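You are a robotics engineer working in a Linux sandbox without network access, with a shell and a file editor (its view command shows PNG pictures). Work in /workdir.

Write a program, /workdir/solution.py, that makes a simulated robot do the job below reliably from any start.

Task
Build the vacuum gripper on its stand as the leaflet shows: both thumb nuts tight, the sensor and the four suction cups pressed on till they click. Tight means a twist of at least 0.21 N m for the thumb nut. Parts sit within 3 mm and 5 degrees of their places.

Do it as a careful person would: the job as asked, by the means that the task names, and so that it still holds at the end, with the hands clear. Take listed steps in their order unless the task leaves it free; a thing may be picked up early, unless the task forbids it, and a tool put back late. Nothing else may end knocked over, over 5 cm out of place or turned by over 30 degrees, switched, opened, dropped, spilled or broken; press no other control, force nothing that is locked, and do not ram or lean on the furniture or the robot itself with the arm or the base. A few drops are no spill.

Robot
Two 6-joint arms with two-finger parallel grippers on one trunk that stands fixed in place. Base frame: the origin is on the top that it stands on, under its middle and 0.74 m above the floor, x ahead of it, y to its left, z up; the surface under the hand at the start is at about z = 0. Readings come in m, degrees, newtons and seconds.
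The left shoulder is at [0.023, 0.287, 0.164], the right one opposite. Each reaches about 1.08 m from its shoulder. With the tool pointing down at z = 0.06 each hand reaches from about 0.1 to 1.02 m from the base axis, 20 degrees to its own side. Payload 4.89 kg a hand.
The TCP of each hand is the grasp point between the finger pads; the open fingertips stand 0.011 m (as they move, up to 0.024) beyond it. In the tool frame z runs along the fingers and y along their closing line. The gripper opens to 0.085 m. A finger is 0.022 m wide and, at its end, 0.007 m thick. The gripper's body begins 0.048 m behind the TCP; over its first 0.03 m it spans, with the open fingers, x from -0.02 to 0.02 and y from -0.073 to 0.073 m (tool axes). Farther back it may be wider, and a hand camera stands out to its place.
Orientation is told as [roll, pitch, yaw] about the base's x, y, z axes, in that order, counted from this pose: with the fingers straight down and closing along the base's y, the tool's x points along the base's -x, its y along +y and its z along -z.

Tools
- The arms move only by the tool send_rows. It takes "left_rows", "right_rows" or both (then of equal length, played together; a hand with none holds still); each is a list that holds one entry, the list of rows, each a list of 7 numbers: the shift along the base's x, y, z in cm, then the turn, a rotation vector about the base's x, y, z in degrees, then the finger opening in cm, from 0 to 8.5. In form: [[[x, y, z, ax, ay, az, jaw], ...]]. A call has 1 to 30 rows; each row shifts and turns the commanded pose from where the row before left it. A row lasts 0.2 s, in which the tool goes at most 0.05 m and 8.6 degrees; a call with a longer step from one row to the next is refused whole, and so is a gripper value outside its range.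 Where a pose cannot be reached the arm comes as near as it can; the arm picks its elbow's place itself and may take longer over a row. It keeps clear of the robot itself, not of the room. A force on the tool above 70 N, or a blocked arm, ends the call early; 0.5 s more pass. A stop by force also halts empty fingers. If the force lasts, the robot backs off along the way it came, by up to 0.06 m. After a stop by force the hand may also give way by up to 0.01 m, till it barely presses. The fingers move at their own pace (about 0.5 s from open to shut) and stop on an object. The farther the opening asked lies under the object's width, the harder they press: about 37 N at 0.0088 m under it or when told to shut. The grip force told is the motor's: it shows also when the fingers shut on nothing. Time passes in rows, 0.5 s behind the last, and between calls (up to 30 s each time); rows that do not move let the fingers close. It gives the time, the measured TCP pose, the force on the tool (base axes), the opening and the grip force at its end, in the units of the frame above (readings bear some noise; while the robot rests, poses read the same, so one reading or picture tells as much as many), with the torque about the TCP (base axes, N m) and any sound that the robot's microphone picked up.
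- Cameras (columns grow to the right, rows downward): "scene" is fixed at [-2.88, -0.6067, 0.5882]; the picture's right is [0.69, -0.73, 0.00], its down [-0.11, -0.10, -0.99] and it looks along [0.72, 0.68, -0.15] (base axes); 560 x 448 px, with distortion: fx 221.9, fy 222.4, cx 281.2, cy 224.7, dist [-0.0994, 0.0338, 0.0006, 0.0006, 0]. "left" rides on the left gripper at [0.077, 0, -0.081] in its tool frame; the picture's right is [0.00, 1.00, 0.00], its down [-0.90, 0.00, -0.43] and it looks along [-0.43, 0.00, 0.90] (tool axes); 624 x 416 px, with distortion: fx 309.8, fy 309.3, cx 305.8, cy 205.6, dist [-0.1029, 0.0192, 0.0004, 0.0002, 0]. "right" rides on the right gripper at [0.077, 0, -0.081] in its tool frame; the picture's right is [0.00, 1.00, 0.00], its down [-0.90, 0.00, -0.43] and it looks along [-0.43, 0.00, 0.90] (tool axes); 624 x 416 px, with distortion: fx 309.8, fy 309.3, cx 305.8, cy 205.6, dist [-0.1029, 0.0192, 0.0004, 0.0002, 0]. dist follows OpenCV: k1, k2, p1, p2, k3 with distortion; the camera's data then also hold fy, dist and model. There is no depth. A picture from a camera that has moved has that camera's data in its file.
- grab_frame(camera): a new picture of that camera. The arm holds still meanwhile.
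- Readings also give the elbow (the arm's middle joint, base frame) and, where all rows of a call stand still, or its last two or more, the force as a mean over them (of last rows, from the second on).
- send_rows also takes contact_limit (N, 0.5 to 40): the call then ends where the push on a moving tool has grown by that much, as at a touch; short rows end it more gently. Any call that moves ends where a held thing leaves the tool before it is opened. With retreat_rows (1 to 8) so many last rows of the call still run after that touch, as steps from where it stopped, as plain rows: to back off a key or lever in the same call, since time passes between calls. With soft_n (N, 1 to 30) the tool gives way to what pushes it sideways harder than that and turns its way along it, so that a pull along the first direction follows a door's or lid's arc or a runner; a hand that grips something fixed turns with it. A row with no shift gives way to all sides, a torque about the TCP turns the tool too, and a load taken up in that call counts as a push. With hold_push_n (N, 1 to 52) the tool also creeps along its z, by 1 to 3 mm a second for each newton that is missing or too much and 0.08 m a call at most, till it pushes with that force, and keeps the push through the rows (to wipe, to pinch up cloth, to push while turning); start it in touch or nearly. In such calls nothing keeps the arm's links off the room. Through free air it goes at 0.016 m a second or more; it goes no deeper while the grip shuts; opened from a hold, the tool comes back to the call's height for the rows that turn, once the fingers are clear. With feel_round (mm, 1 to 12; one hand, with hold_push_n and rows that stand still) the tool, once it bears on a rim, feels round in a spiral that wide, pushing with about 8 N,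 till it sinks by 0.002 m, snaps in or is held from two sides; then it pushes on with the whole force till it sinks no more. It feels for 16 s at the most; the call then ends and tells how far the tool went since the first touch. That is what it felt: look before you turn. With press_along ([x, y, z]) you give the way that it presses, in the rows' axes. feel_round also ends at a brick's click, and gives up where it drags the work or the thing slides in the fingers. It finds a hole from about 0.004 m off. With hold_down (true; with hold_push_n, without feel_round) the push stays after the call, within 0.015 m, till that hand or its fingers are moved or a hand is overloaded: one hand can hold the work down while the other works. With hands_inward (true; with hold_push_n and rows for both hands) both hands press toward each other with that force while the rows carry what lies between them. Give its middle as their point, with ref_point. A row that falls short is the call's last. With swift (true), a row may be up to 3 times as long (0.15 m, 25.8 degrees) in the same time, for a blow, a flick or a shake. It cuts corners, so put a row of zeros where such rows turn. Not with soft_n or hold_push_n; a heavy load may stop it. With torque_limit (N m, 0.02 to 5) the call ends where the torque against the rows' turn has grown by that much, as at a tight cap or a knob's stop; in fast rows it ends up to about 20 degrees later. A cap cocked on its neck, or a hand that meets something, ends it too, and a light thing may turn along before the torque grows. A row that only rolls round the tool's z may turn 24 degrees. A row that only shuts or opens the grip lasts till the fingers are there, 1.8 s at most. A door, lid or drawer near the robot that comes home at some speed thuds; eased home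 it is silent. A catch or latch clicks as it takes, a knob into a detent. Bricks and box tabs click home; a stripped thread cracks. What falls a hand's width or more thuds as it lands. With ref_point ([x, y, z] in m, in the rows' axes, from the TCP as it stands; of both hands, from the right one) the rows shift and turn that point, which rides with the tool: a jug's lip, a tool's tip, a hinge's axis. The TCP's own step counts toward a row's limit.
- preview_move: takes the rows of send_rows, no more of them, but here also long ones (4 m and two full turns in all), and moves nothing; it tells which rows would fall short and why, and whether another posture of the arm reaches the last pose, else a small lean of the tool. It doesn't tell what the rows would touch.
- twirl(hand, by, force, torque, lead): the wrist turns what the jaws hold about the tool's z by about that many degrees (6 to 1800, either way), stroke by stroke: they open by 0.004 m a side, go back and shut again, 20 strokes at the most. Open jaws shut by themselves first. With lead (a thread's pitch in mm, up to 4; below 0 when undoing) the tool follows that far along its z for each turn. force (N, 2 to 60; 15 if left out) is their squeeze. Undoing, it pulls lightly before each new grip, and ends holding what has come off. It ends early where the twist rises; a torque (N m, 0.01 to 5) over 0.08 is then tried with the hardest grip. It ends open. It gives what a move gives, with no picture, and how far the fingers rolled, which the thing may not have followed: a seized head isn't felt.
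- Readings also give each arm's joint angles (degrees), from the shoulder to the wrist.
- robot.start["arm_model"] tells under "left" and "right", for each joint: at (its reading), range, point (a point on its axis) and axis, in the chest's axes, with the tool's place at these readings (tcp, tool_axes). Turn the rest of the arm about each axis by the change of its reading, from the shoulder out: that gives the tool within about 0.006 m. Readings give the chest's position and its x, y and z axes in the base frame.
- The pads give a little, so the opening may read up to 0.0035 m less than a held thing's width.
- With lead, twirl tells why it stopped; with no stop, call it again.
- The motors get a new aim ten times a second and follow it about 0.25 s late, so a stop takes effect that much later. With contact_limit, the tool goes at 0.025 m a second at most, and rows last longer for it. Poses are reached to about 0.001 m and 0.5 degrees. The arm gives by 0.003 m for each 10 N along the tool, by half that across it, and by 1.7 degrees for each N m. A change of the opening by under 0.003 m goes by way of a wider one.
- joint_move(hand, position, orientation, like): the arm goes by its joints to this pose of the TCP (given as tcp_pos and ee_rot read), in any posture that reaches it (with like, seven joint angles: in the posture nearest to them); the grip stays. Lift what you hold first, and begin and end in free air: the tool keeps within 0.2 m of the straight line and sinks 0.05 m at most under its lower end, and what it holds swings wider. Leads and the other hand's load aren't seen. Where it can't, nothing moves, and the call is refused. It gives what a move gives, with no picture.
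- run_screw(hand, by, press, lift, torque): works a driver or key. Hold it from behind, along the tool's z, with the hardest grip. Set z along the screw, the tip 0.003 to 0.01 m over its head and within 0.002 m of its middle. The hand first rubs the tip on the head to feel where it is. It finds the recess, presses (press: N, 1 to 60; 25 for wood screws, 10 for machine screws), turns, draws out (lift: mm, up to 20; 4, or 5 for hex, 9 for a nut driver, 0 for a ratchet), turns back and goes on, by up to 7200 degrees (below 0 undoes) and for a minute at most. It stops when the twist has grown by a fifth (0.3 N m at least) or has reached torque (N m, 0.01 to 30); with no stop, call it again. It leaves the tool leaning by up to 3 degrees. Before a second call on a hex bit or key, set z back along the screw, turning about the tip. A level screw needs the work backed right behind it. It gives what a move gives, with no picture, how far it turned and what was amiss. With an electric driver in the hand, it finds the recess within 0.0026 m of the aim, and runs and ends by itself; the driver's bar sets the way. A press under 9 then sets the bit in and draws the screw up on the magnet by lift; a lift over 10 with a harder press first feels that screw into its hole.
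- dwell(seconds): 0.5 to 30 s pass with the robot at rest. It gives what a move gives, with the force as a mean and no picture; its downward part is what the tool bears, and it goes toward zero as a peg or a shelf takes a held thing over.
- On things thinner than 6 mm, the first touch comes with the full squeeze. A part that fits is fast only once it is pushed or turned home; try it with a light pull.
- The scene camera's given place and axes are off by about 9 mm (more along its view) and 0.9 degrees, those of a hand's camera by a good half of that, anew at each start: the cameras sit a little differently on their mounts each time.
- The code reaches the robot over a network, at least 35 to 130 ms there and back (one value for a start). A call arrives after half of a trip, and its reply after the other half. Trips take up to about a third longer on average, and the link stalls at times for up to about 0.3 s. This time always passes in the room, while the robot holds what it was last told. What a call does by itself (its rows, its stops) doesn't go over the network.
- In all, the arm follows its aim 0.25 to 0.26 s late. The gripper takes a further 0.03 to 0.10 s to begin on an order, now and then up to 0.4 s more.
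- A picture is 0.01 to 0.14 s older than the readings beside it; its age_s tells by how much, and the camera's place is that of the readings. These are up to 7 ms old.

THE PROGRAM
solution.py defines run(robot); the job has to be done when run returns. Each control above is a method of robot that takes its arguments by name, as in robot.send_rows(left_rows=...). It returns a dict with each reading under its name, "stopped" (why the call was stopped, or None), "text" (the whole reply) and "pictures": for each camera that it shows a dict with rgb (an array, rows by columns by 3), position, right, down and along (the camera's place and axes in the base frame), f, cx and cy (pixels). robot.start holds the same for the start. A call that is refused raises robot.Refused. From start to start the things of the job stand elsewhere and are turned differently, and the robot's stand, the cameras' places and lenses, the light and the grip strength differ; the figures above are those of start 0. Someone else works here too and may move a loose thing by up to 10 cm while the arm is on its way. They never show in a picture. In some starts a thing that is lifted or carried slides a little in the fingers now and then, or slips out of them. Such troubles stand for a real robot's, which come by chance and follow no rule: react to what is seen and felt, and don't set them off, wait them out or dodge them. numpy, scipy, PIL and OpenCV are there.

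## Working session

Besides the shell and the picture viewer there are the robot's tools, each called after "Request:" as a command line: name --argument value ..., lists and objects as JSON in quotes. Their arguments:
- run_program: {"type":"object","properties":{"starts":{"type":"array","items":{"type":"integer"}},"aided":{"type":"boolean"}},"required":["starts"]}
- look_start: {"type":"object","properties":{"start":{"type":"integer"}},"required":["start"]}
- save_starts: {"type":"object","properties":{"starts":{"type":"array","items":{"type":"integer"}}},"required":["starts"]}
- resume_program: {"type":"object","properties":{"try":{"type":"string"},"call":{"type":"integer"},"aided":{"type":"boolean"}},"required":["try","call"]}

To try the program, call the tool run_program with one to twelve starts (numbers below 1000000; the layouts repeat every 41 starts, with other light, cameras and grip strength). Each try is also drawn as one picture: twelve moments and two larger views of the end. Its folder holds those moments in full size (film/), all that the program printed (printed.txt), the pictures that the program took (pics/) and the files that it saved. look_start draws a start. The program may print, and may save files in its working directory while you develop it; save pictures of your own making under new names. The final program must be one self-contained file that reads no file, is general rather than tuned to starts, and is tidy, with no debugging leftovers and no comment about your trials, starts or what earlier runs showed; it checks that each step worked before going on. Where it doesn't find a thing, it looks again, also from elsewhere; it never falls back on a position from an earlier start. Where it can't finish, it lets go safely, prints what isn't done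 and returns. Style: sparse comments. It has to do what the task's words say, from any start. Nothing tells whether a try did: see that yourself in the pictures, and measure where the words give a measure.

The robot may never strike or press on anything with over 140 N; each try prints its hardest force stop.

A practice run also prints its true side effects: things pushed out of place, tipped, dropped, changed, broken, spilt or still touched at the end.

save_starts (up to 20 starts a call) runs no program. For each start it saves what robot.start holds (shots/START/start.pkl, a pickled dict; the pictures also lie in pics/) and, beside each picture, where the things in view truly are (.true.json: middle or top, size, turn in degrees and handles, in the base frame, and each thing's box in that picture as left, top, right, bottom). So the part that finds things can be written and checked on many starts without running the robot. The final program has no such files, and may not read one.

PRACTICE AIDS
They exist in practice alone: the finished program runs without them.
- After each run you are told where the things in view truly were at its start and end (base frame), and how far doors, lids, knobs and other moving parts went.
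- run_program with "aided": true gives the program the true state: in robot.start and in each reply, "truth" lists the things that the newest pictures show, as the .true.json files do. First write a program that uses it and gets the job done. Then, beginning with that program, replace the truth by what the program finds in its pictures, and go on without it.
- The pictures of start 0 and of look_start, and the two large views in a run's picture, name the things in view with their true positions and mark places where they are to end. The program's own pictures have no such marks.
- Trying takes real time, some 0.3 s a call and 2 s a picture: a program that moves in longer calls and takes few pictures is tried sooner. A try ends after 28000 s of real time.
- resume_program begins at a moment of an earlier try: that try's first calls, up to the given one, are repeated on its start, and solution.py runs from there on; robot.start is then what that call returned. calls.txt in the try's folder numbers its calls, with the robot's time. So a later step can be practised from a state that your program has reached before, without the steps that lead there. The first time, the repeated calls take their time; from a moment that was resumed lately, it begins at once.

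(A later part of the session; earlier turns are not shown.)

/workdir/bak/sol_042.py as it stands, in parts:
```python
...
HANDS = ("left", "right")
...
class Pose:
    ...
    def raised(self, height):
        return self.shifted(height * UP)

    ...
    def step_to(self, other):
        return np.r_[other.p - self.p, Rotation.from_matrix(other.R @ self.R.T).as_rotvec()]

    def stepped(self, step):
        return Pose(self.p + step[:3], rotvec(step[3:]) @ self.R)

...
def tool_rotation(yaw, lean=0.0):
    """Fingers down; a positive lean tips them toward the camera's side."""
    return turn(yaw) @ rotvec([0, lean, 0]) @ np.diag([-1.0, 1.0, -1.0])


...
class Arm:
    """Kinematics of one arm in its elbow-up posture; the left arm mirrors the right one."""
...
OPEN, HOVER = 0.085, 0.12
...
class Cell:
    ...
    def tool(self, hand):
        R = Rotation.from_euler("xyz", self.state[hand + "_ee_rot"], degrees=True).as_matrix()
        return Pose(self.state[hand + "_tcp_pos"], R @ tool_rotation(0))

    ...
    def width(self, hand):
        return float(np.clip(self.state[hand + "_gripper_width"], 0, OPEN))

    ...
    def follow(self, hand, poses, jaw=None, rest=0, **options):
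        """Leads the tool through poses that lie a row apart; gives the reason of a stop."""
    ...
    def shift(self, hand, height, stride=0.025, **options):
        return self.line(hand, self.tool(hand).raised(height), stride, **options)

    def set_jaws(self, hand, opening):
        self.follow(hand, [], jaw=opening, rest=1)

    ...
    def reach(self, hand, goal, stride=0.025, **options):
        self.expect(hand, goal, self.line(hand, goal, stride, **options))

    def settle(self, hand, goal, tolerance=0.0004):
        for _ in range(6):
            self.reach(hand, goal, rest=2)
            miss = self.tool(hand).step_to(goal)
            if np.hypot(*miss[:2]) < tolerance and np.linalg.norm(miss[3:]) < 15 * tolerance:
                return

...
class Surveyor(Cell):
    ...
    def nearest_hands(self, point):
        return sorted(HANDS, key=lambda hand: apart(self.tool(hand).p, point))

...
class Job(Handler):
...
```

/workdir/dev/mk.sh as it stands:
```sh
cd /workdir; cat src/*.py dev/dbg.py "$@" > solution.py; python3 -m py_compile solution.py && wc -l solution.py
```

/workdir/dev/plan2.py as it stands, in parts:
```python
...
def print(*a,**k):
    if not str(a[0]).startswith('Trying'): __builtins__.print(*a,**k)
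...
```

View /workdir/pics/m.png

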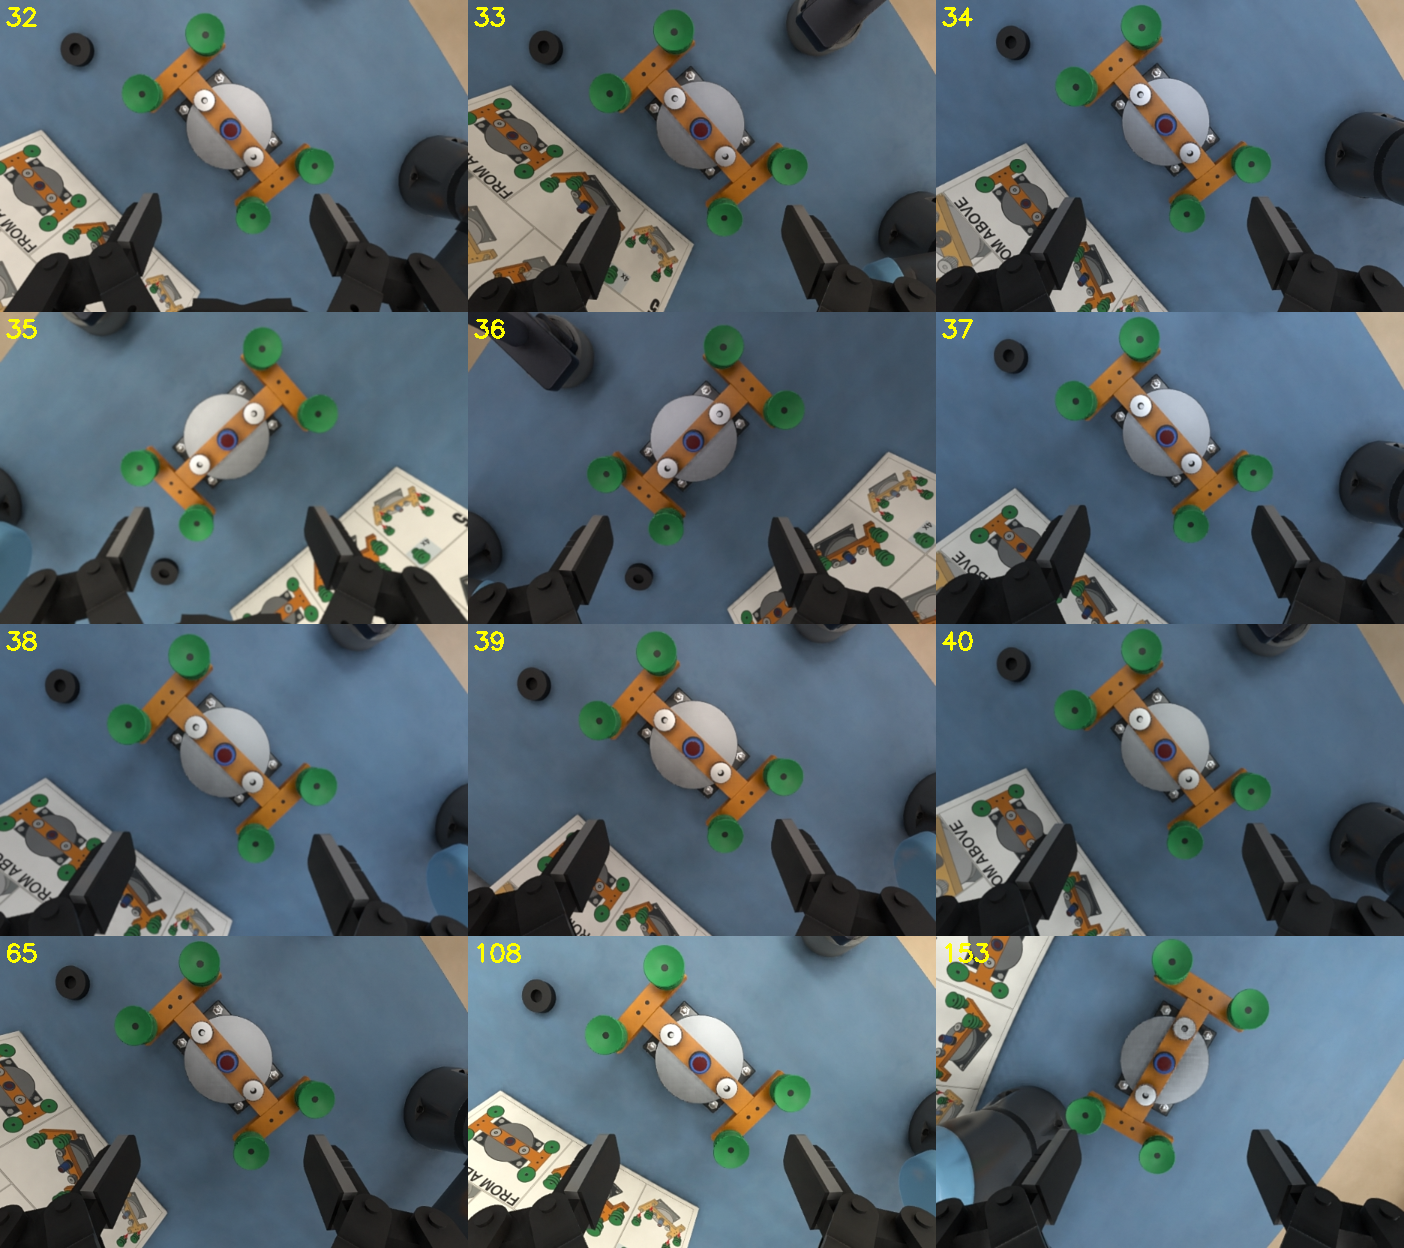

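Request:
run_program --starts '[41,42,43,44,45,46,47,48,49,50,51,52]'

```text
start 41: the program ran to its end; ended at 855 s after 330 calls; force stops 0; side effects: none; picture: runs/043_start41/film.png
truly, at the start (base frame, m): gripper frame middle [0.352, 0.29, 0.017], turned 106.0 degrees; carton sensor middle [0.447, -0.182, 0.019], turned 107.0 degrees; suction cup middle [0.442, -0.287, 0.021], turned -164.0 degrees; suction cup middle [0.417, 0.077, 0.021], turned -119.0 degrees; parts bin middle [0.625, -0.31, 0.038], turned -92.0 degrees; leaflet middle [0.59, 0.178, 0.133], turned -90.0 degrees; parts bin middle [0.625, -0.45, 0.038], turned -87.0 degrees
truly, at the end (base frame, m): gripper frame middle [0.244, 0.15, 0.063], turned 90.0 degrees; thumb nut middle [0.245, 0.2, 0.071], turned -135.0 degrees; thumb nut middle [0.245, 0.1, 0.071], turned -52.0 degrees; carton sensor middle [0.244, 0.15, 0.081], turned 152.0 degrees; suction cup middle [0.296, 0.045, 0.089], turned -90.0 degrees; suction cup middle [0.192, 0.255, 0.089], turned -39.0 degrees; suction cup middle [0.192, 0.045, 0.089], turned -164.0 degrees; suction cup middle [0.296, 0.255, 0.089], turned -8.0 degrees; leaflet middle [0.59, 0.178, 0.133], turned -90.0 degrees; sensor rest middle [0.35, -0.11, 0.007], turned -90.0 degrees
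The vacuum gripper is built.

start 42: the program ran to its end; ended at 801 s after 315 calls; force stops 0; side effects: none; picture: runs/043_start42/film.png
truly, at the start (base frame, m): gripper frame middle [0.338, 0.276, 0.017], turned 87.0 degrees; suction cup middle [0.424, -0.163, 0.021], turned -82.0 degrees; leaflet middle [0.63, 0.125, 0.133], turned -83.0 degrees; parts bin middle [0.675, -0.46, 0.038], turned -92.0 degrees; parts bin middle [0.675, -0.6, 0.038], turned -87.0 degrees; sensor rest middle [0.4, -0.26, 0.007], turned -90.0 degrees
truly, at the end (base frame, m): gripper frame middle [0.296, 0.0, 0.063], turned 90.0 degrees; thumb nut middle [0.295, -0.05, 0.071], turned 139.0 degrees; thumb nut middle [0.295, 0.05, 0.071], turned 45.0 degrees; carton sensor middle [0.296, 0.0, 0.081], turned 129.0 degrees; suction cup middle [0.244, 0.105, 0.089], turned 148.0 degrees; suction cup middle [0.244, -0.105, 0.089], turned -48.0 degrees; suction cup middle [0.348, -0.105, 0.089], turned -174.0 degrees; suction cup middle [0.348, 0.105, 0.089], turned -53.0 degrees; leaflet middle [0.63, 0.125, 0.133], turned -83.0 degrees; sensor rest middle [0.4, -0.26, 0.007], turned -90.0 degrees
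The vacuum gripper is built.

start 43: the program ran to its end; ended at 815 s after 309 calls; force stops 0; side effects: none; picture: runs/043_start43/film.png
truly, at the start (base frame, m): gripper frame middle [0.287, 0.45, 0.017], turned 51.0 degrees; thumb nut middle [0.38, -0.253, 0.01], turned -38.0 degrees; carton sensor middle [0.455, -0.044, 0.019], turned -1.0 degrees; suction cup middle [0.481, -0.104, 0.021], turned -68.0 degrees; suction cup middle [0.441, 0.105, 0.021], turned -23.0 degrees; leaflet middle [0.591, 0.17, 0.133], turned -89.0 degrees; sensor rest middle [0.4, -0.16, 0.007], turned -90.0 degrees; parts bin middle [0.675, -0.36, 0.038], turned -92.0 degrees
truly, at the end (base frame, m): gripper frame middle [0.295, 0.101, 0.063], turned -90.0 degrees; thumb nut middle [0.295, 0.05, 0.071], turned 168.0 degrees; thumb nut middle [0.295, 0.15, 0.071], turned 29.0 degrees; carton sensor middle [0.295, 0.101, 0.081], turned 74.0 degrees; suction cup middle [0.243, -0.004, 0.089], turned -123.0 degrees; suction cup middle [0.347, 0.206, 0.089], turned -22.0 degrees; suction cup middle [0.347, -0.004, 0.089], turned -53.0 degrees; suction cup middle [0.243, 0.206, 0.089], turned 28.0 degrees; leaflet middle [0.591, 0.17, 0.133], turned -89.0 degrees; sensor rest middle [0.4, -0.16, 0.007], turned -90.0 degrees
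Trying again: the nut does not lie as it did.
Trying again: the nut does not lie as it did.
The vacuum gripper is built.

start 44: the program ran to its end; ended at 803 s after 310 calls; force stops 0; side effects: none; picture: runs/043_start44/film.png
truly, at the start (base frame, m): gripper frame middle [0.279, 0.289, 0.017], turned 8.0 degrees; thumb nut middle [0.37, -0.023, 0.01], turned -106.0 degrees; carton sensor middle [0.353, -0.144, 0.019], turned 149.0 degrees; suction cup middle [0.347, -0.41, 0.021], turned 138.0 degrees; leaflet middle [0.553, 0.113, 0.133], turned -90.0 degrees; parts bin middle [0.625, -0.6, 0.038], turned -87.0 degrees; sensor rest middle [0.35, -0.26, 0.007], turned -90.0 degrees; parts bin middle [0.625, -0.46, 0.038], turned -92.0 degrees
truly, at the end (base frame, m): gripper frame middle [0.246, -0.001, 0.063], turned 90.0 degrees; thumb nut middle [0.245, -0.05, 0.071], turned -66.0 degrees; thumb nut middle [0.245, 0.05, 0.071], turned 39.0 degrees; carton sensor middle [0.246, -0.001, 0.081], turned -151.0 degrees; suction cup middle [0.298, -0.106, 0.089], turned -71.0 degrees; suction cup middle [0.194, 0.104, 0.089], turned -163.0 degrees; suction cup middle [0.298, 0.104, 0.089], turned -147.0 degrees; suction cup middle [0.194, -0.106, 0.089], turned -57.0 degrees; leaflet middle [0.553, 0.113, 0.133], turned -90.0 degrees; sensor rest middle [0.35, -0.26, 0.007], turned -90.0 degrees
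The vacuum gripper is built.

start 45: the program ran to its end; ended at 828 s after 317 calls; force stops 0; side effects: none; picture: runs/043_start45/film.png
truly, at the start (base frame, m): gripper frame middle [0.282, 0.282, 0.017], turned 12.0 degrees; thumb nut middle [0.447, -0.334, 0.01], turned -51.0 degrees; thumb nut middle [0.238, -0.359, 0.01], turned -173.0 degrees; carton sensor middle [0.222, -0.461, 0.019], turned 113.0 degrees; suction cup middle [0.351, -0.11, 0.021], turned -124.0 degrees; suction cup middle [0.168, -0.296, 0.021], turned 156.0 degrees; suction cup middle [0.374, 0.128, 0.021], turned 143.0 degrees; suction cup middle [0.426, -0.004, 0.021], turned 160.0 degrees; leaflet middle [0.61, -0.071, 0.133], turned -81.0 degrees; parts bin middle [0.675, -0.46, 0.038], turned -92.0 degrees; sensor rest middle [0.4, -0.26, 0.007], turned -90.0 degrees; parts bin middle [0.675, -0.6, 0.038], turned -87.0 degrees
truly, at the end (base frame, m): gripper frame middle [0.295, 0.001, 0.063], turned 90.0 degrees; thumb nut middle [0.295, -0.05, 0.071], turned 27.0 degrees; thumb nut middle [0.295, 0.05, 0.071], turned 115.0 degrees; carton sensor middle [0.295, 0.001, 0.081], turned 143.0 degrees; suction cup middle [0.347, -0.104, 0.089], turned -33.0 degrees; suction cup middle [0.242, 0.106, 0.089], turned -159.0 degrees; suction cup middle [0.346, 0.106, 0.089], turned 119.0 degrees; suction cup middle [0.243, -0.104, 0.089], turned 176.0 degrees; leaflet middle [0.61, -0.071, 0.133], turned -81.0 degrees; sensor rest middle [0.4, -0.26, 0.007], turned -90.0 degrees
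The vacuum gripper is built.

start 46: the program ran to its end; ended at 792 s after 291 calls; force stops 0; side effects: none; picture: runs/043_start46/film.png
truly, at the start (base frame, m): gripper frame middle [0.275, 0.302, 0.017], turned -12.0 degrees; carton sensor middle [0.363, -0.423, 0.019], turned 78.0 degrees; suction cup middle [0.242, -0.194, 0.021], turned 134.0 degrees; suction cup middle [0.251, -0.331, 0.021], turned -94.0 degrees; suction cup middle [0.15, 0.061, 0.021], turned 38.0 degrees; suction cup middle [0.411, 0.116, 0.021], turned -163.0 degrees; leaflet middle [0.644, 0.001, 0.133], turned -86.0 degrees; sensor rest middle [0.4, -0.21, 0.007], turned -90.0 degrees; parts bin middle [0.675, -0.41, 0.038], turned -92.0 degrees
truly, at the end (base frame, m): gripper frame middle [0.295, 0.051, 0.063], turned -90.0 degrees; thumb nut middle [0.295, 0.0, 0.071], turned -88.0 degrees; thumb nut middle [0.295, 0.1, 0.071], turned 83.0 degrees; carton sensor middle [0.295, 0.051, 0.081], turned 168.0 degrees; suction cup middle [0.347, 0.156, 0.089], turned 149.0 degrees; suction cup middle [0.243, 0.156, 0.089], turned -64.0 degrees; suction cup middle [0.243, -0.054, 0.089], turned 6.0 degrees; suction cup middle [0.347, -0.054, 0.089], turned -178.0 degrees; leaflet middle [0.644, 0.001, 0.133], turned -86.0 degrees; sensor rest middle [0.4, -0.21, 0.007], turned -90.0 degrees
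Trying again: the nut does not lie as it did.
The vacuum gripper is built.

start 47: the program ran to its end; ended at 836 s after 325 calls; force stops 0; side effects: none; picture: runs/043_start47/film.png
truly, at the start (base frame, m): gripper frame middle [0.241, 0.237, 0.017], turned -15.0 degrees; suction cup middle [0.478, -0.144, 0.021], turned -58.0 degrees; suction cup middle [0.4, -0.137, 0.021], turned -4.0 degrees; leaflet middle [0.662, 0.131, 0.133], turned -90.0 degrees; parts bin middle [0.675, -0.46, 0.038], turned -92.0 degrees; parts bin middle [0.675, -0.6, 0.038], turned -87.0 degrees; sensor rest middle [0.4, -0.26, 0.007], turned -90.0 degrees
truly, at the end (base frame, m): gripper frame middle [0.294, 0.001, 0.063], turned 90.0 degrees; thumb nut middle [0.295, 0.05, 0.071], turned 24.0 degrees; thumb nut middle [0.295, -0.05, 0.071], turned -67.0 degrees; carton sensor middle [0.294, 0.001, 0.081], turned -174.0 degrees; suction cup middle [0.242, -0.104, 0.089], turned 173.0 degrees; suction cup middle [0.243, 0.106, 0.089], turned -89.0 degrees; suction cup middle [0.346, -0.104, 0.089], turned -58.0 degrees; suction cup middle [0.347, 0.106, 0.089], turned -9.0 degrees; sensor rest middle [0.4, -0.26, 0.007], turned -90.0 degrees; leaflet middle [0.662, 0.131, 0.133], turned -90.0 degrees
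Trying again: the fingers did not close on the nut.
The vacuum gripper is built.

start 48: the program ran to its end; ended at 916 s after 352 calls; force stops 0; side effects: none; picture: runs/043_start48/film.png
truly, at the start (base frame, m): gripper frame middle [0.272, 0.155, 0.017], turned 120.0 degrees; thumb nut middle [0.244, -0.283, 0.01], turned -167.0 degrees; thumb nut middle [0.193, -0.209, 0.01], turned 103.0 degrees; carton sensor middle [0.37, -0.107, 0.019], turned 87.0 degrees; suction cup middle [0.145, -0.06, 0.021], turned 65.0 degrees; suction cup middle [0.359, -0.595, 0.021], turned 95.0 degrees; suction cup middle [0.477, -0.253, 0.021], turned -73.0 degrees; suction cup middle [0.312, -0.368, 0.021], turned 102.0 degrees; leaflet middle [0.538, 0.02, 0.133], turned -86.0 degrees; sensor rest middle [0.4, -0.36, 0.007], turned -90.0 degrees; parts bin middle [0.675, -0.56, 0.038], turned -92.0 degrees
truly, at the end (base frame, m): gripper frame middle [0.295, -0.1, 0.063], turned 90.0 degrees; thumb nut middle [0.295, -0.15, 0.071], turned 138.0 degrees; thumb nut middle [0.295, -0.05, 0.071], turned 40.0 degrees; carton sensor middle [0.295, -0.1, 0.081], turned -176.0 degrees; suction cup middle [0.243, 0.005, 0.089], turned 95.0 degrees; suction cup middle [0.347, 0.006, 0.089], turned -160.0 degrees; suction cup middle [0.347, -0.204, 0.089], turned 17.0 degrees; suction cup middle [0.243, -0.205, 0.089], turned 132.0 degrees; leaflet middle [0.538, 0.02, 0.133], turned -86.0 degrees; sensor rest middle [0.4, -0.36, 0.007], turned -90.0 degrees
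Trying again: the nut slipped out of the fingers.
The vacuum gripper is built.

start 49: the program ran to its end; ended at 946 s after 418 calls; force stops 0; side effects: none; picture: runs/043_start49/film.png
truly, at the start (base frame, m): gripper frame middle [0.226, 0.186, 0.017], turned -28.0 degrees; thumb nut middle [0.437, -0.104, 0.01], turned 177.0 degrees; suction cup middle [0.416, -0.202, 0.021], turned 127.0 degrees; leaflet middle [0.666, -0.056, 0.133], turned -92.0 degrees; parts bin middle [0.675, -0.56, 0.038], turned -92.0 degrees; parts bin middle [0.675, -0.7, 0.038], turned -87.0 degrees; sensor rest middle [0.4, -0.36, 0.007], turned -90.0 degrees
truly, at the end (base frame, m): gripper frame middle [0.296, -0.101, 0.063], turned -90.0 degrees; thumb nut middle [0.295, -0.15, 0.071], turned -7.0 degrees; thumb nut middle [0.295, -0.05, 0.071], turned -146.0 degrees; carton sensor middle [0.296, -0.101, 0.081], turned -49.0 degrees; suction cup middle [0.244, 0.004, 0.089], turned 50.0 degrees; suction cup middle [0.348, 0.004, 0.089], turned 157.0 degrees; suction cup middle [0.348, -0.206, 0.089], turned 178.0 degrees; suction cup middle [0.244, -0.206, 0.089], turned 27.0 degrees; leaflet middle [0.666, -0.056, 0.133], turned -92.0 degrees; sensor rest middle [0.4, -0.36, 0.007], turned -90.0 degrees
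Trying again: the nut slipped out of the fingers.
Trying again: the frame slipped out of the fingers.
Trying again: the nut slipped out of the fingers.
Trying again: the cup slipped out of the fingers.
The vacuum gripper is built.

start 50: the program ran to its end; ended at 797 s after 287 calls; force stops 0; side effects: none; picture: runs/043_start50/film.png
truly, at the start (base frame, m): gripper frame middle [0.394, 0.414, 0.017], turned -18.0 degrees; thumb nut middle [0.344, -0.261, 0.01], turned 173.0 degrees; thumb nut middle [0.209, -0.298, 0.01], turned -99.0 degrees; carton sensor middle [0.465, -0.047, 0.019], turned 163.0 degrees; suction cup middle [0.454, 0.203, 0.021], turned 155.0 degrees; suction cup middle [0.207, -0.16, 0.021], turned -121.0 degrees; suction cup middle [0.481, 0.1, 0.021], turned -138.0 degrees; suction cup middle [0.345, -0.018, 0.021], turned 116.0 degrees; leaflet middle [0.656, 0.153, 0.133], turned -88.0 degrees; sensor rest middle [0.4, -0.11, 0.007], turned -90.0 degrees; parts bin middle [0.675, -0.31, 0.038], turned -92.0 degrees
truly, at the end (base frame, m): gripper frame middle [0.295, 0.149, 0.063], turned -90.0 degrees; thumb nut middle [0.295, 0.1, 0.071], turned -118.0 degrees; thumb nut middle [0.295, 0.2, 0.071], turned -124.0 degrees; carton sensor middle [0.295, 0.149, 0.081], turned -167.0 degrees; suction cup middle [0.347, 0.044, 0.089], turned 141.0 degrees; suction cup middle [0.347, 0.254, 0.089], turned -47.0 degrees; suction cup middle [0.243, 0.045, 0.089], turned -152.0 degrees; suction cup middle [0.243, 0.255, 0.089], turned 116.0 degrees; sensor rest middle [0.4, -0.11, 0.007], turned -90.0 degrees; leaflet middle [0.656, 0.153, 0.133], turned -88.0 degrees
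Trying again: the cup does not lie as it did.
The vacuum gripper is built.

start 51: the program ran to its end; ended at 785 s after 302 calls; force stops 0; side effects: none; picture: runs/043_start51/film.png
truly, at the start (base frame, m): gripper frame middle [0.267, 0.095, 0.017], turned -144.0 degrees; thumb nut middle [0.31, -0.474, 0.01], turned 125.0 degrees; carton sensor middle [0.39, -0.297, 0.019], turned 89.0 degrees; suction cup middle [0.246, -0.698, 0.021], turned -96.0 degrees; suction cup middle [0.358, -0.378, 0.021], turned -143.0 degrees; suction cup middle [0.503, -0.528, 0.021], turned -43.0 degrees; suction cup middle [0.389, -0.092, 0.021], turned 26.0 degrees; leaflet middle [0.613, -0.229, 0.133], turned -88.0 degrees; parts bin middle [0.675, -0.8, 0.038], turned -87.0 degrees
truly, at the end (base frame, m): gripper frame middle [0.295, -0.199, 0.063], turned -90.0 degrees; thumb nut middle [0.295, -0.15, 0.071], turned -129.0 degrees; thumb nut middle [0.295, -0.25, 0.071], turned -30.0 degrees; carton sensor middle [0.295, -0.199, 0.081], turned 157.0 degrees; suction cup middle [0.243, -0.094, 0.089], turned -1.0 degrees; suction cup middle [0.243, -0.304, 0.089], turned 110.0 degrees; suction cup middle [0.347, -0.094, 0.089], turned 46.0 degrees; suction cup middle [0.347, -0.304, 0.089], turned 33.0 degrees; leaflet middle [0.613, -0.229, 0.133], turned -88.0 degrees; sensor rest middle [0.4, -0.46, 0.007], turned -90.0 degrees
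Trying again: the fingers did not close on the sensor.
The vacuum gripper is built.

start 52: the program ran to its end; ended at 750 s after 280 calls; force stops 0; side effects: none; picture: runs/043_start52/film.png
truly, at the start (base frame, m): gripper frame middle [0.369, 0.339, 0.017], turned -130.0 degrees; thumb nut middle [0.205, -0.031, 0.01], turned -165.0 degrees; thumb nut middle [0.294, -0.195, 0.01], turned -85.0 degrees; carton sensor middle [0.019, -0.126, 0.019], turned 83.0 degrees; suction cup middle [0.191, 0.128, 0.021], turned 31.0 degrees; suction cup middle [0.42, 0.073, 0.021], turned 70.0 degrees; suction cup middle [0.201, -0.292, 0.021], turned 105.0 degrees; suction cup middle [0.161, 0.049, 0.021], turned -169.0 degrees; leaflet middle [0.639, 0.046, 0.133], turned -93.0 degrees; sensor rest middle [0.4, -0.16, 0.007], turned -90.0 degrees; parts bin middle [0.675, -0.36, 0.038], turned -92.0 degrees
truly, at the end (base frame, m): gripper frame middle [0.296, 0.099, 0.063], turned 90.0 degrees; thumb nut middle [0.295, 0.05, 0.071], turned 139.0 degrees; thumb nut middle [0.295, 0.15, 0.071], turned -38.0 degrees; carton sensor middle [0.296, 0.099, 0.081], turned 68.0 degrees; suction cup middle [0.244, -0.006, 0.089], turned 60.0 degrees; suction cup middle [0.348, -0.006, 0.089], turned 57.0 degrees; suction cup middle [0.244, 0.204, 0.089], turned -180.0 degrees; suction cup middle [0.348, 0.204, 0.089], turned -153.0 degrees; leaflet middle [0.639, 0.046, 0.133], turned -93.0 degrees; sensor rest middle [0.4, -0.16, 0.007], turned -90.0 degrees
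The vacuum gripper is built.
```

Request:
run_program --starts '[53,54,55,56,57,58,59,60,61,62,63,64]'

```text
start 53: the program ran to its end; ended at 919 s after 346 calls; force stops 0; side effects: none; picture: runs/044_start53/film.png
truly, at the start (base frame, m): gripper frame middle [0.123, 0.212, 0.017], turned -179.0 degrees; suction cup middle [0.306, -0.191, 0.021], turned -91.0 degrees; suction cup middle [0.401, -0.227, 0.021], turned -106.0 degrees; suction cup middle [0.223, -0.371, 0.021], turned -96.0 degrees; leaflet middle [0.415, 0.116, 0.133], turned -90.0 degrees; parts bin middle [0.525, -0.6, 0.038], turned -87.0 degrees; sensor rest middle [0.25, -0.26, 0.007], turned -90.0 degrees
truly, at the end (base frame, m): gripper frame middle [0.146, 0.001, 0.063], turned -90.0 degrees; thumb nut middle [0.145, 0.05, 0.071], turned -82.0 degrees; thumb nut middle [0.145, -0.05, 0.071], turned 177.0 degrees; carton sensor middle [0.146, 0.001, 0.081], turned 4.0 degrees; suction cup middle [0.197, 0.106, 0.089], turned -45.0 degrees; suction cup middle [0.199, -0.104, 0.089], turned -75.0 degrees; suction cup middle [0.093, 0.106, 0.089], turned -36.0 degrees; suction cup middle [0.095, -0.104, 0.089], turned -10.0 degrees; leaflet middle [0.415, 0.116, 0.133], turned -90.0 degrees; sensor rest middle [0.25, -0.26, 0.007], turned -90.0 degrees
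Trying again: the cup does not lie as it did.
Trying again: the sensor does not lie as it did.
The vacuum gripper is built.

start 54: the program ran to its end; ended at 758 s after 274 calls; force stops 0; side effects: none; picture: runs/044_start54/film.png
truly, at the start (base frame, m): gripper frame middle [0.338, 0.562, 0.017], turned 127.0 degrees; thumb nut middle [0.131, -0.039, 0.01], turned -136.0 degrees; thumb nut middle [0.08, -0.097, 0.01], turned 180.0 degrees; carton sensor middle [0.192, 0.244, 0.019], turned 64.0 degrees; suction cup middle [0.086, -0.243, 0.021], turned -101.0 degrees; suction cup middle [0.073, 0.164, 0.021], turned -54.0 degrees; suction cup middle [0.343, -0.167, 0.021], turned 72.0 degrees; suction cup middle [0.177, -0.164, 0.021], turned 114.0 degrees; leaflet middle [0.612, 0.276, 0.133], turned -80.0 degrees; sensor rest middle [0.4, -0.06, 0.007], turned -90.0 degrees; parts bin middle [0.675, -0.26, 0.038], turned -92.0 degrees; parts bin middle [0.675, -0.4, 0.038], turned -87.0 degrees
truly, at the end (base frame, m): gripper frame middle [0.296, 0.2, 0.063], turned -90.0 degrees; thumb nut middle [0.295, 0.25, 0.071], turned 174.0 degrees; thumb nut middle [0.295, 0.15, 0.071], turned -175.0 degrees; carton sensor middle [0.296, 0.2, 0.081], turned 114.0 degrees; suction cup middle [0.244, 0.305, 0.089], turned 109.0 degrees; suction cup middle [0.348, 0.305, 0.089], turned -75.0 degrees; suction cup middle [0.348, 0.095, 0.089], turned 126.0 degrees; suction cup middle [0.244, 0.095, 0.089], turned 143.0 degrees; leaflet middle [0.612, 0.276, 0.133], turned -80.0 degrees; sensor rest middle [0.4, -0.06, 0.007], turned -90.0 degrees
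The vacuum gripper is built.

start 55: the program ran to its end; ended at 800 s after 304 calls; force stops 0; side effects: none; picture: runs/044_start55/film.png
truly, at the start (base frame, m): gripper frame middle [0.36, 0.205, 0.017], turned -22.0 degrees; thumb nut middle [0.421, 0.006, 0.01], turned -23.0 degrees; carton sensor middle [0.333, -0.163, 0.019], turned -142.0 degrees; suction cup middle [0.312, -0.41, 0.021], turned 162.0 degrees; suction cup middle [0.459, -0.093, 0.021], turned 142.0 degrees; leaflet middle [0.642, 0.099, 0.133], turned -98.0 degrees; parts bin middle [0.675, -0.41, 0.038], turned -92.0 degrees; sensor rest middle [0.4, -0.21, 0.007], turned -90.0 degrees; parts bin middle [0.675, -0.55, 0.038], turned -87.0 degrees
truly, at the end (base frame, m): gripper frame middle [0.295, 0.051, 0.063], turned -90.0 degrees; thumb nut middle [0.295, 0.1, 0.071], turned 52.0 degrees; thumb nut middle [0.295, 0.0, 0.071], turned 175.0 degrees; carton sensor middle [0.295, 0.051, 0.081], turned -97.0 degrees; suction cup middle [0.348, 0.156, 0.089], turned -123.0 degrees; suction cup middle [0.244, 0.156, 0.089], turned -143.0 degrees; suction cup middle [0.347, -0.054, 0.089], turned 126.0 degrees; suction cup middle [0.243, -0.054, 0.089], turned 68.0 degrees; sensor rest middle [0.4, -0.21, 0.007], turned -90.0 degrees; leaflet middle [0.642, 0.099, 0.133], turned -98.0 degrees
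Trying again: the fingers did not close on the nut.
The vacuum gripper is built.

start 56: the program ran to its end; ended at 768 s after 275 calls; force stops 0; side effects: none; picture: runs/044_start56/film.png
truly, at the start (base frame, m): gripper frame middle [0.332, 0.356, 0.017], turned -139.0 degrees; thumb nut middle [0.322, -0.067, 0.01], turned -91.0 degrees; thumb nut middle [0.292, -0.213, 0.01], turned -157.0 degrees; carton sensor middle [0.393, 0.085, 0.019], turned -92.0 degrees; suction cup middle [0.224, -0.322, 0.021], turned 50.0 degrees; suction cup middle [0.418, -0.295, 0.021], turned -135.0 degrees; suction cup middle [0.399, -0.056, 0.021], turned -87.0 degrees; suction cup middle [0.247, -0.053, 0.021], turned -136.0 degrees; leaflet middle [0.621, 0.044, 0.133], turned -80.0 degrees; sensor rest middle [0.4, -0.16, 0.007], turned -90.0 degrees; parts bin middle [0.675, -0.36, 0.038], turned -92.0 degrees; parts bin middle [0.675, -0.5, 0.038], turned -87.0 degrees
truly, at the end (base frame, m): gripper frame middle [0.295, 0.1, 0.063], turned 90.0 degrees; thumb nut middle [0.295, 0.15, 0.071], turned -105.0 degrees; thumb nut middle [0.295, 0.05, 0.071], turned -105.0 degrees; carton sensor middle [0.295, 0.1, 0.081], turned -138.0 degrees; suction cup middle [0.243, 0.205, 0.089], turned 140.0 degrees; suction cup middle [0.243, -0.005, 0.089], turned -90.0 degrees; suction cup middle [0.347, 0.205, 0.089], turned -19.0 degrees; suction cup middle [0.347, -0.005, 0.089], turned -122.0 degrees; leaflet middle [0.621, 0.044, 0.133], turned -80.0 degrees; sensor rest middle [0.4, -0.16, 0.007], turned -90.0 degrees
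The vacuum gripper is built.

start 57: the program ran to its end; ended at 779 s after 292 calls; force stops 0; side effects: none; picture: runs/044_start57/film.png
truly, at the start (base frame, m): gripper frame middle [0.136, 0.174, 0.017], turned 2.0 degrees; thumb nut middle [0.235, -0.283, 0.01], turned 123.0 degrees; thumb nut middle [0.429, -0.197, 0.01], turned -52.0 degrees; carton sensor middle [0.488, -0.286, 0.019], turned 126.0 degrees; suction cup middle [0.267, -0.468, 0.021], turned 14.0 degrees; suction cup middle [0.232, -0.588, 0.021], turned -61.0 degrees; suction cup middle [0.388, -0.468, 0.021], turned -180.0 degrees; leaflet middle [0.608, 0.006, 0.133], turned -100.0 degrees
truly, at the end (base frame, m): gripper frame middle [0.296, -0.099, 0.063], turned 90.0 degrees; thumb nut middle [0.295, -0.05, 0.071], turned 66.0 degrees; thumb nut middle [0.295, -0.15, 0.071], turned -11.0 degrees; carton sensor middle [0.296, -0.099, 0.081], turned 161.0 degrees; suction cup middle [0.244, 0.006, 0.089], turned -148.0 degrees; suction cup middle [0.347, -0.205, 0.089], turned -11.0 degrees; suction cup middle [0.243, -0.204, 0.089], turned 29.0 degrees; suction cup middle [0.348, 0.005, 0.089], turned -105.0 degrees; leaflet middle [0.608, 0.006, 0.133], turned -100.0 degrees; sensor rest middle [0.4, -0.36, 0.007], turned -90.0 degrees
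The vacuum gripper is built.

start 58: the program ran to its end; ended at 880 s after 330 calls; force stops 0; side effects: none; picture: runs/044_start58/film.png
truly, at the start (base frame, m): gripper frame middle [0.32, 0.525, 0.017], turned 60.0 degrees; thumb nut middle [0.3, -0.02, 0.01], turned -53.0 degrees; thumb nut middle [0.201, -0.161, 0.01], turned -110.0 degrees; carton sensor middle [0.104, 0.112, 0.019], turned 75.0 degrees; suction cup middle [0.239, -0.257, 0.021], turned 5.0 degrees; suction cup middle [0.155, -0.245, 0.021], turned -154.0 degrees; suction cup middle [0.16, -0.078, 0.021], turned -176.0 degrees; suction cup middle [0.363, -0.352, 0.021], turned 83.0 degrees; leaflet middle [0.524, -0.009, 0.133], turned -95.0 degrees; sensor rest middle [0.35, -0.16, 0.007], turned -90.0 degrees; parts bin middle [0.625, -0.36, 0.038], turned -92.0 degrees
truly, at the end (base frame, m): gripper frame middle [0.246, 0.1, 0.063], turned -90.0 degrees; thumb nut middle [0.245, 0.15, 0.071], turned 90.0 degrees; thumb nut middle [0.245, 0.05, 0.071], turned -73.0 degrees; carton sensor middle [0.246, 0.1, 0.081], turned 75.0 degrees; suction cup middle [0.194, 0.205, 0.089], turned 90.0 degrees; suction cup middle [0.298, 0.205, 0.089], turned -90.0 degrees; suction cup middle [0.298, -0.005, 0.089], turned -147.0 degrees; suction cup middle [0.194, -0.005, 0.089], turned 158.0 degrees; leaflet middle [0.524, -0.009, 0.133], turned -95.0 degrees; sensor rest middle [0.35, -0.16, 0.007], turned -90.0 degrees
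Trying again: the fingers did not close on the nut.
Trying again: the nut cannot be reached.
The vacuum gripper is built.

start 59: the program ran to its end; ended at 1067 s after 429 calls; force stops 0; side effects: none; picture: runs/044_start59/film.png
truly, at the start (base frame, m): gripper frame middle [0.403, 0.427, 0.017], turned 163.0 degrees; carton sensor middle [0.327, -0.15, 0.019], turned -163.0 degrees; suction cup middle [0.18, -0.305, 0.021], turned -67.0 degrees; suction cup middle [0.389, -0.308, 0.021], turned -37.0 degrees; suction cup middle [0.344, -0.046, 0.021], turned 30.0 degrees; leaflet middle [0.558, 0.079, 0.133], turned -87.0 degrees; sensor rest middle [0.4, -0.16, 0.007], turned -90.0 degrees
truly, at the end (base frame, m): gripper frame middle [0.296, 0.101, 0.063], turned 90.0 degrees; thumb nut middle [0.295, 0.15, 0.071], turned -44.0 degrees; thumb nut middle [0.295, 0.05, 0.071], turned 0.0 degrees; carton sensor middle [0.296, 0.101, 0.081], turned -125.0 degrees; suction cup middle [0.244, 0.206, 0.089], turned 7.0 degrees; suction cup middle [0.348, -0.004, 0.089], turned -30.0 degrees; suction cup middle [0.244, -0.004, 0.089], turned 44.0 degrees; suction cup middle [0.348, 0.206, 0.089], turned -140.0 degrees; leaflet middle [0.558, 0.079, 0.133], turned -87.0 degrees; sensor rest middle [0.4, -0.16, 0.007], turned -90.0 degrees
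Trying again: the nut does not lie as it did.
Trying again: the nut slipped out of the fingers.
The vacuum gripper is built.

start 60: the program ran to its end; ended at 766 s after 268 calls; force stops 0; side effects: none; picture: runs/044_start60/film.png
truly, at the start (base frame, m): gripper frame middle [0.405, 0.376, 0.017], turned 98.0 degrees; thumb nut middle [0.371, -0.015, 0.01], turned -62.0 degrees; suction cup middle [0.386, -0.183, 0.021], turned 23.0 degrees; suction cup middle [0.144, -0.142, 0.021], turned 11.0 degrees; suction cup middle [0.409, 0.125, 0.021], turned 135.0 degrees; leaflet middle [0.646, 0.213, 0.133], turned -87.0 degrees; sensor rest middle [0.4, -0.11, 0.007], turned -90.0 degrees; parts bin middle [0.675, -0.31, 0.038], turned -92.0 degrees; parts bin middle [0.675, -0.45, 0.038], turned -87.0 degrees
truly, at the end (base frame, m): gripper frame middle [0.295, 0.151, 0.063], turned -90.0 degrees; thumb nut middle [0.295, 0.2, 0.071], turned -129.0 degrees; thumb nut middle [0.295, 0.1, 0.071], turned -130.0 degrees; carton sensor middle [0.295, 0.151, 0.081], turned -178.0 degrees; suction cup middle [0.243, 0.046, 0.089], turned 39.0 degrees; suction cup middle [0.243, 0.256, 0.089], turned 164.0 degrees; suction cup middle [0.347, 0.256, 0.089], turned 71.0 degrees; suction cup middle [0.347, 0.046, 0.089], turned 105.0 degrees; sensor rest middle [0.4, -0.11, 0.007], turned -90.0 degrees; leaflet middle [0.646, 0.213, 0.133], turned -87.0 degrees
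The vacuum gripper is built.

start 61: the program ran to its end; ended at 823 s after 324 calls; force stops 0; side effects: none; picture: runs/044_start61/film.png
truly, at the start (base frame, m): gripper frame middle [0.206, 0.251, 0.017], turned -104.0 degrees; thumb nut middle [0.428, -0.409, 0.01], turned 46.0 degrees; suction cup middle [0.33, -0.5, 0.021], turned 178.0 degrees; suction cup middle [0.421, -0.118, 0.021], turned -143.0 degrees; suction cup middle [0.109, -0.155, 0.021], turned 132.0 degrees; leaflet middle [0.633, -0.083, 0.133], turned -84.0 degrees; parts bin middle [0.675, -0.46, 0.038], turned -92.0 degrees; sensor rest middle [0.4, -0.26, 0.007], turned -90.0 degrees; parts bin middle [0.675, -0.6, 0.038], turned -87.0 degrees
truly, at the end (base frame, m): gripper frame middle [0.295, 0.0, 0.063], turned -90.0 degrees; thumb nut middle [0.295, -0.05, 0.071], turned 121.0 degrees; thumb nut middle [0.295, 0.05, 0.071], turned 148.0 degrees; carton sensor middle [0.295, 0.0, 0.081], turned 176.0 degrees; suction cup middle [0.243, -0.106, 0.089], turned -6.0 degrees; suction cup middle [0.346, 0.105, 0.089], turned -91.0 degrees; suction cup middle [0.347, -0.105, 0.089], turned -157.0 degrees; suction cup middle [0.242, 0.104, 0.089], turned 163.0 degrees; leaflet middle [0.633, -0.083, 0.133], turned -84.0 degrees; sensor rest middle [0.4, -0.26, 0.007], turned -90.0 degrees
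Trying again: the nut slipped out of the fingers.
Trying again: the sensor does not lie as it did.
The vacuum gripper is built.

start 62: the program ran to its end; ended at 1032 s after 413 calls; force stops 0; side effects: none; picture: runs/044_start62/film.png
truly, at the start (base frame, m): gripper frame middle [0.397, 0.252, 0.017], turned -91.0 degrees; suction cup middle [0.293, -0.286, 0.021], turned 138.0 degrees; suction cup middle [0.344, -0.196, 0.021], turned -178.0 degrees; suction cup middle [0.346, 0.021, 0.021], turned 178.0 degrees; parts bin middle [0.625, -0.31, 0.038], turned -92.0 degrees; leaflet middle [0.602, 0.105, 0.133], turned -89.0 degrees; sensor rest middle [0.35, -0.11, 0.007], turned -90.0 degrees; parts bin middle [0.625, -0.45, 0.038], turned -87.0 degrees
truly, at the end (base frame, m): gripper frame middle [0.244, 0.15, 0.063], turned -90.0 degrees; thumb nut middle [0.245, 0.1, 0.071], turned -67.0 degrees; thumb nut middle [0.245, 0.2, 0.071], turned -100.0 degrees; carton sensor middle [0.244, 0.15, 0.081], turned -17.0 degrees; suction cup middle [0.193, 0.255, 0.089], turned -148.0 degrees; suction cup middle [0.192, 0.045, 0.089], turned -165.0 degrees; suction cup middle [0.296, 0.045, 0.089], turned 173.0 degrees; suction cup middle [0.297, 0.255, 0.089], turned 158.0 degrees; leaflet middle [0.602, 0.105, 0.133], turned -89.0 degrees; sensor rest middle [0.35, -0.11, 0.007], turned -90.0 degrees
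Trying again: the nut slipped out of the fingers.
Trying again: the nut does not lie as it did.
Trying again: the nut does not lie as it did.
Trying again: the nut does not lie as it did.
The vacuum gripper is built.

start 63: the program ran to its end; ended at 812 s after 309 calls; force stops 0; side effects: none; picture: runs/044_start63/film.png
truly, at the start (base frame, m): gripper frame middle [0.255, 0.334, 0.017], turned 125.0 degrees; thumb nut middle [0.484, -0.146, 0.01], turned -145.0 degrees; carton sensor middle [0.408, -0.148, 0.019], turned 121.0 degrees; suction cup middle [0.53, -0.237, 0.021], turned -19.0 degrees; suction cup middle [0.187, -0.245, 0.021], turned -38.0 degrees; suction cup middle [0.213, -0.141, 0.021], turned -8.0 degrees; suction cup middle [0.035, -0.209, 0.021], turned 47.0 degrees; leaflet middle [0.561, 0.113, 0.133], turned -99.0 degrees; parts bin middle [0.625, -0.46, 0.038], turned -92.0 degrees; parts bin middle [0.625, -0.6, 0.038], turned -87.0 degrees; sensor rest middle [0.35, -0.26, 0.007], turned -90.0 degrees
truly, at the end (base frame, m): gripper frame middle [0.246, 0.001, 0.063], turned 90.0 degrees; thumb nut middle [0.245, -0.05, 0.071], turned 19.0 degrees; thumb nut middle [0.245, 0.05, 0.071], turned 169.0 degrees; carton sensor middle [0.246, 0.001, 0.081], turned 105.0 degrees; suction cup middle [0.298, 0.106, 0.089], turned 41.0 degrees; suction cup middle [0.194, 0.106, 0.089], turned -8.0 degrees; suction cup middle [0.297, -0.104, 0.089], turned 7.0 degrees; suction cup middle [0.193, -0.104, 0.089], turned 48.0 degrees; sensor rest middle [0.35, -0.26, 0.007], turned -90.0 degrees; leaflet middle [0.561, 0.113, 0.133], turned -99.0 degrees
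The vacuum gripper is built.

start 64: the program ran to its end; ended at 815 s after 332 calls; force stops 0; side effects: none; picture: runs/044_start64/film.png
truly, at the start (base frame, m): gripper frame middle [0.288, 0.286, 0.017], turned -64.0 degrees; thumb nut middle [0.202, -0.173, 0.01], turned -96.0 degrees; carton sensor middle [0.248, -0.103, 0.019], turned -86.0 degrees; suction cup middle [0.49, 0.024, 0.021], turned -98.0 degrees; suction cup middle [0.308, -0.097, 0.021], turned 10.0 degrees; suction cup middle [0.422, -0.288, 0.021], turned -12.0 degrees; suction cup middle [0.415, 0.061, 0.021], turned -129.0 degrees; leaflet middle [0.666, 0.007, 0.133], turned -89.0 degrees; parts bin middle [0.675, -0.41, 0.038], turned -92.0 degrees; sensor rest middle [0.4, -0.21, 0.007], turned -90.0 degrees; parts bin middle [0.675, -0.55, 0.038], turned -87.0 degrees
truly, at the end (base frame, m): gripper frame middle [0.295, 0.051, 0.063], turned -90.0 degrees; thumb nut middle [0.295, 0.0, 0.071], turned -64.0 degrees; thumb nut middle [0.295, 0.1, 0.071], turned -117.0 degrees; carton sensor middle [0.295, 0.051, 0.081], turned -1.0 degrees; suction cup middle [0.242, 0.156, 0.089], turned -98.0 degrees; suction cup middle [0.243, -0.054, 0.089], turned 23.0 degrees; suction cup middle [0.346, 0.156, 0.089], turned 62.0 degrees; suction cup middle [0.347, -0.054, 0.089], turned -144.0 degrees; sensor rest middle [0.4, -0.21, 0.007], turned -90.0 degrees; leaflet middle [0.666, 0.007, 0.133], turned -89.0 degrees
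Trying again: the fingers did not close on the sensor.
The vacuum gripper is built.
```

```bash
cd /workdir; cp solution.py bak/sol_final.py; cmp solution.py bak/sol_042.py && echo same; cat > dev/x_tight.py <<'E'

def run(robot):
    job = Job.__new__(Job)
    job.robot, job.state = robot, robot.start
    model = {h: dict(point=[[0.06, y, 0]], range=[[-360, 360]] * 7) for h, y in (('left', 0.42), ('right', -0.42))}
    job.arms = {h: Arm(h, dict(robot.start, arm_model=model)) for h in HANDS}
    job.jaws = dict.fromkeys(HANDS, OPEN); job.loads = dict.fromkeys(HANDS); job.sounds = []
    hand = job.nearest_hands([0.295, 0.15])[0]
    yaw = np.pi / 2 * np.sign(job.tool(hand).yaw)
    for y in (0.2, 0.1):
        goal = Pose([0.295, y, 0.091], tool_rotation(yaw))
        job.reach(hand, goal.raised(0.1), jaw=0.05); job.settle(hand, goal.raised(0.03)); job.reach(hand, goal, 0.004, contact_limit=6)
        job.set_jaws(hand, 0); job.follow(hand, [], rest=3)
        m0, out = job.state[hand + '_moment'][2], []
        for i in range(30):
            job.follow(hand, [job.tool(hand).stepped(np.array([0, 0, 0, 0, 0, -np.radians(1.0)]))], rest=2)
            out.append((round(np.degrees(goal.step_to(job.tool(hand))[5]), 1), round(job.state[hand + '_moment'][2] - m0, 2)))
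            if abs(out[-1][1]) > 0.33: break
        print(y, job.width(hand), [(float(a), b) for a, b in out])
        job.set_jaws(hand, 0.05); job.shift(hand, 0.1)
E
sh dev/mk.sh dev/x_tight.py; tail -3 runs/044_start60/calls.txt
```

```text
same
1924 solution.py
266 764.4 s send_rows
267 765.4 s send_rows
268 766.2 s send_rows
```

Request:
resume_program --try "044_start60" --call 268

```text
start 60: the program ran to its end; ended at 868 s after 80 calls; force stops 0; side effects: none; picture: runs/045_start60/film.png
truly, at the start (base frame, m): gripper frame middle [0.405, 0.376, 0.017], turned 98.0 degrees; thumb nut middle [0.371, -0.015, 0.01], turned -62.0 degrees; suction cup middle [0.386, -0.183, 0.021], turned 23.0 degrees; suction cup middle [0.144, -0.142, 0.021], turned 11.0 degrees; suction cup middle [0.409, 0.125, 0.021], turned 135.0 degrees; leaflet middle [0.646, 0.213, 0.133], turned -87.0 degrees; sensor rest middle [0.4, -0.11, 0.007], turned -90.0 degrees; parts bin middle [0.675, -0.31, 0.038], turned -92.0 degrees; parts bin middle [0.675, -0.45, 0.038], turned -87.0 degrees
truly, at the end (base frame, m): gripper frame middle [0.295, 0.151, 0.063], turned -90.0 degrees; suction cup middle [0.386, -0.183, 0.021], turned 23.0 degrees; suction cup middle [0.144, -0.142, 0.021], turned 11.0 degrees; suction cup middle [0.348, 0.046, 0.089], turned 106.0 degrees; leaflet middle [0.646, 0.213, 0.133], turned -87.0 degrees
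0.2 0.0293 [(-0.7, 0.14), (-1.4, 0.15), (-2.7, 0.19), (-3.4, 0.17), (-4.7, 0.1), (-5.4, 0.1), (-6.8, 0.11), (-7.6, 0.09), (-8.9, 0.08), (-9.7, 0.04), (-10.6, 0.1), (-11.9, 0.1), (-12.7, 0.1), (-13.6, -0.03), (-14.7, -0.03), (-15.6, 0.06), (-16.8, -0.06), (-17.8, -0.04), (-19.1, -0.06), (-20.1, -0.03), (-21.2, -0.08), (-22.2, -0.14), (-23.1, -0.11), (-23.7, 0.01), (-24.7, 0.0), (-25.3, 0.14), (-26.3, 0.1), (-27.4, 0.25), (-28.5, 0.26), (-29.3, 0.22)]
0.1 0.0293 [(-0.7, 0.16), (-1.9, 0.08), (-2.6, 0.17), (-3.8, 0.13), (-4.8, 0.16), (-6.0, 0.11), (-6.6, 0.16), (-7.9, 0.15), (-8.7, 0.09), (-10.1, 0.11), (-10.9, 0.0), (-11.9, 0.12), (-12.9, 0.08), (-13.9, 0.04), (-15.0, 0.06), (-15.8, 0.04), (-16.8, 0.05), (-18.0, 0.04), (-18.9, 0.01), (-20.2, -0.06), (-21.2, -0.05), (-22.3, -0.09), (-23.3, -0.04), (-23.8, 0.09), (-25.0, 0.15), (-25.7, 0.13), (-26.8, 0.2), (-27.6, 0.21), (-28.7, 0.26), (-29.6, 0.27)]
```

```bash
cd /workdir; cat dev/x_undo.py; grep -l "undo\|UNDO" runs/*/log.txt runs/*/printed.txt runs/*/solution.py 2>/dev/null | head; grep -l "torque_limit" runs/*/solution.py | head
```

```text
_tw, _init = Job.twirl, Job.__init__
UNDO = []
def init(self, robot):
    _init(self, robot)
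    if abs(robot.start['left_tcp_pos'][0] - 0.58) < 0.008 and abs(robot.start['left_tcp_pos'][1] - 0.24) < 0.008: UNDO.append(1); LOG('UNDO TEST')
def twirl(self, hand, goal, sign):
    r = _tw(self, hand, goal, sign)
    if sign > 0 and UNDO: UNDO.pop(); return False
    return r
Job.twirl, Job.__init__ = twirl, init
runs/033_start15/log.txt
runs/033_start14/solution.py
runs/033_start15/solution.py
runs/033_start18/solution.py
runs/033_start19/solution.py
```

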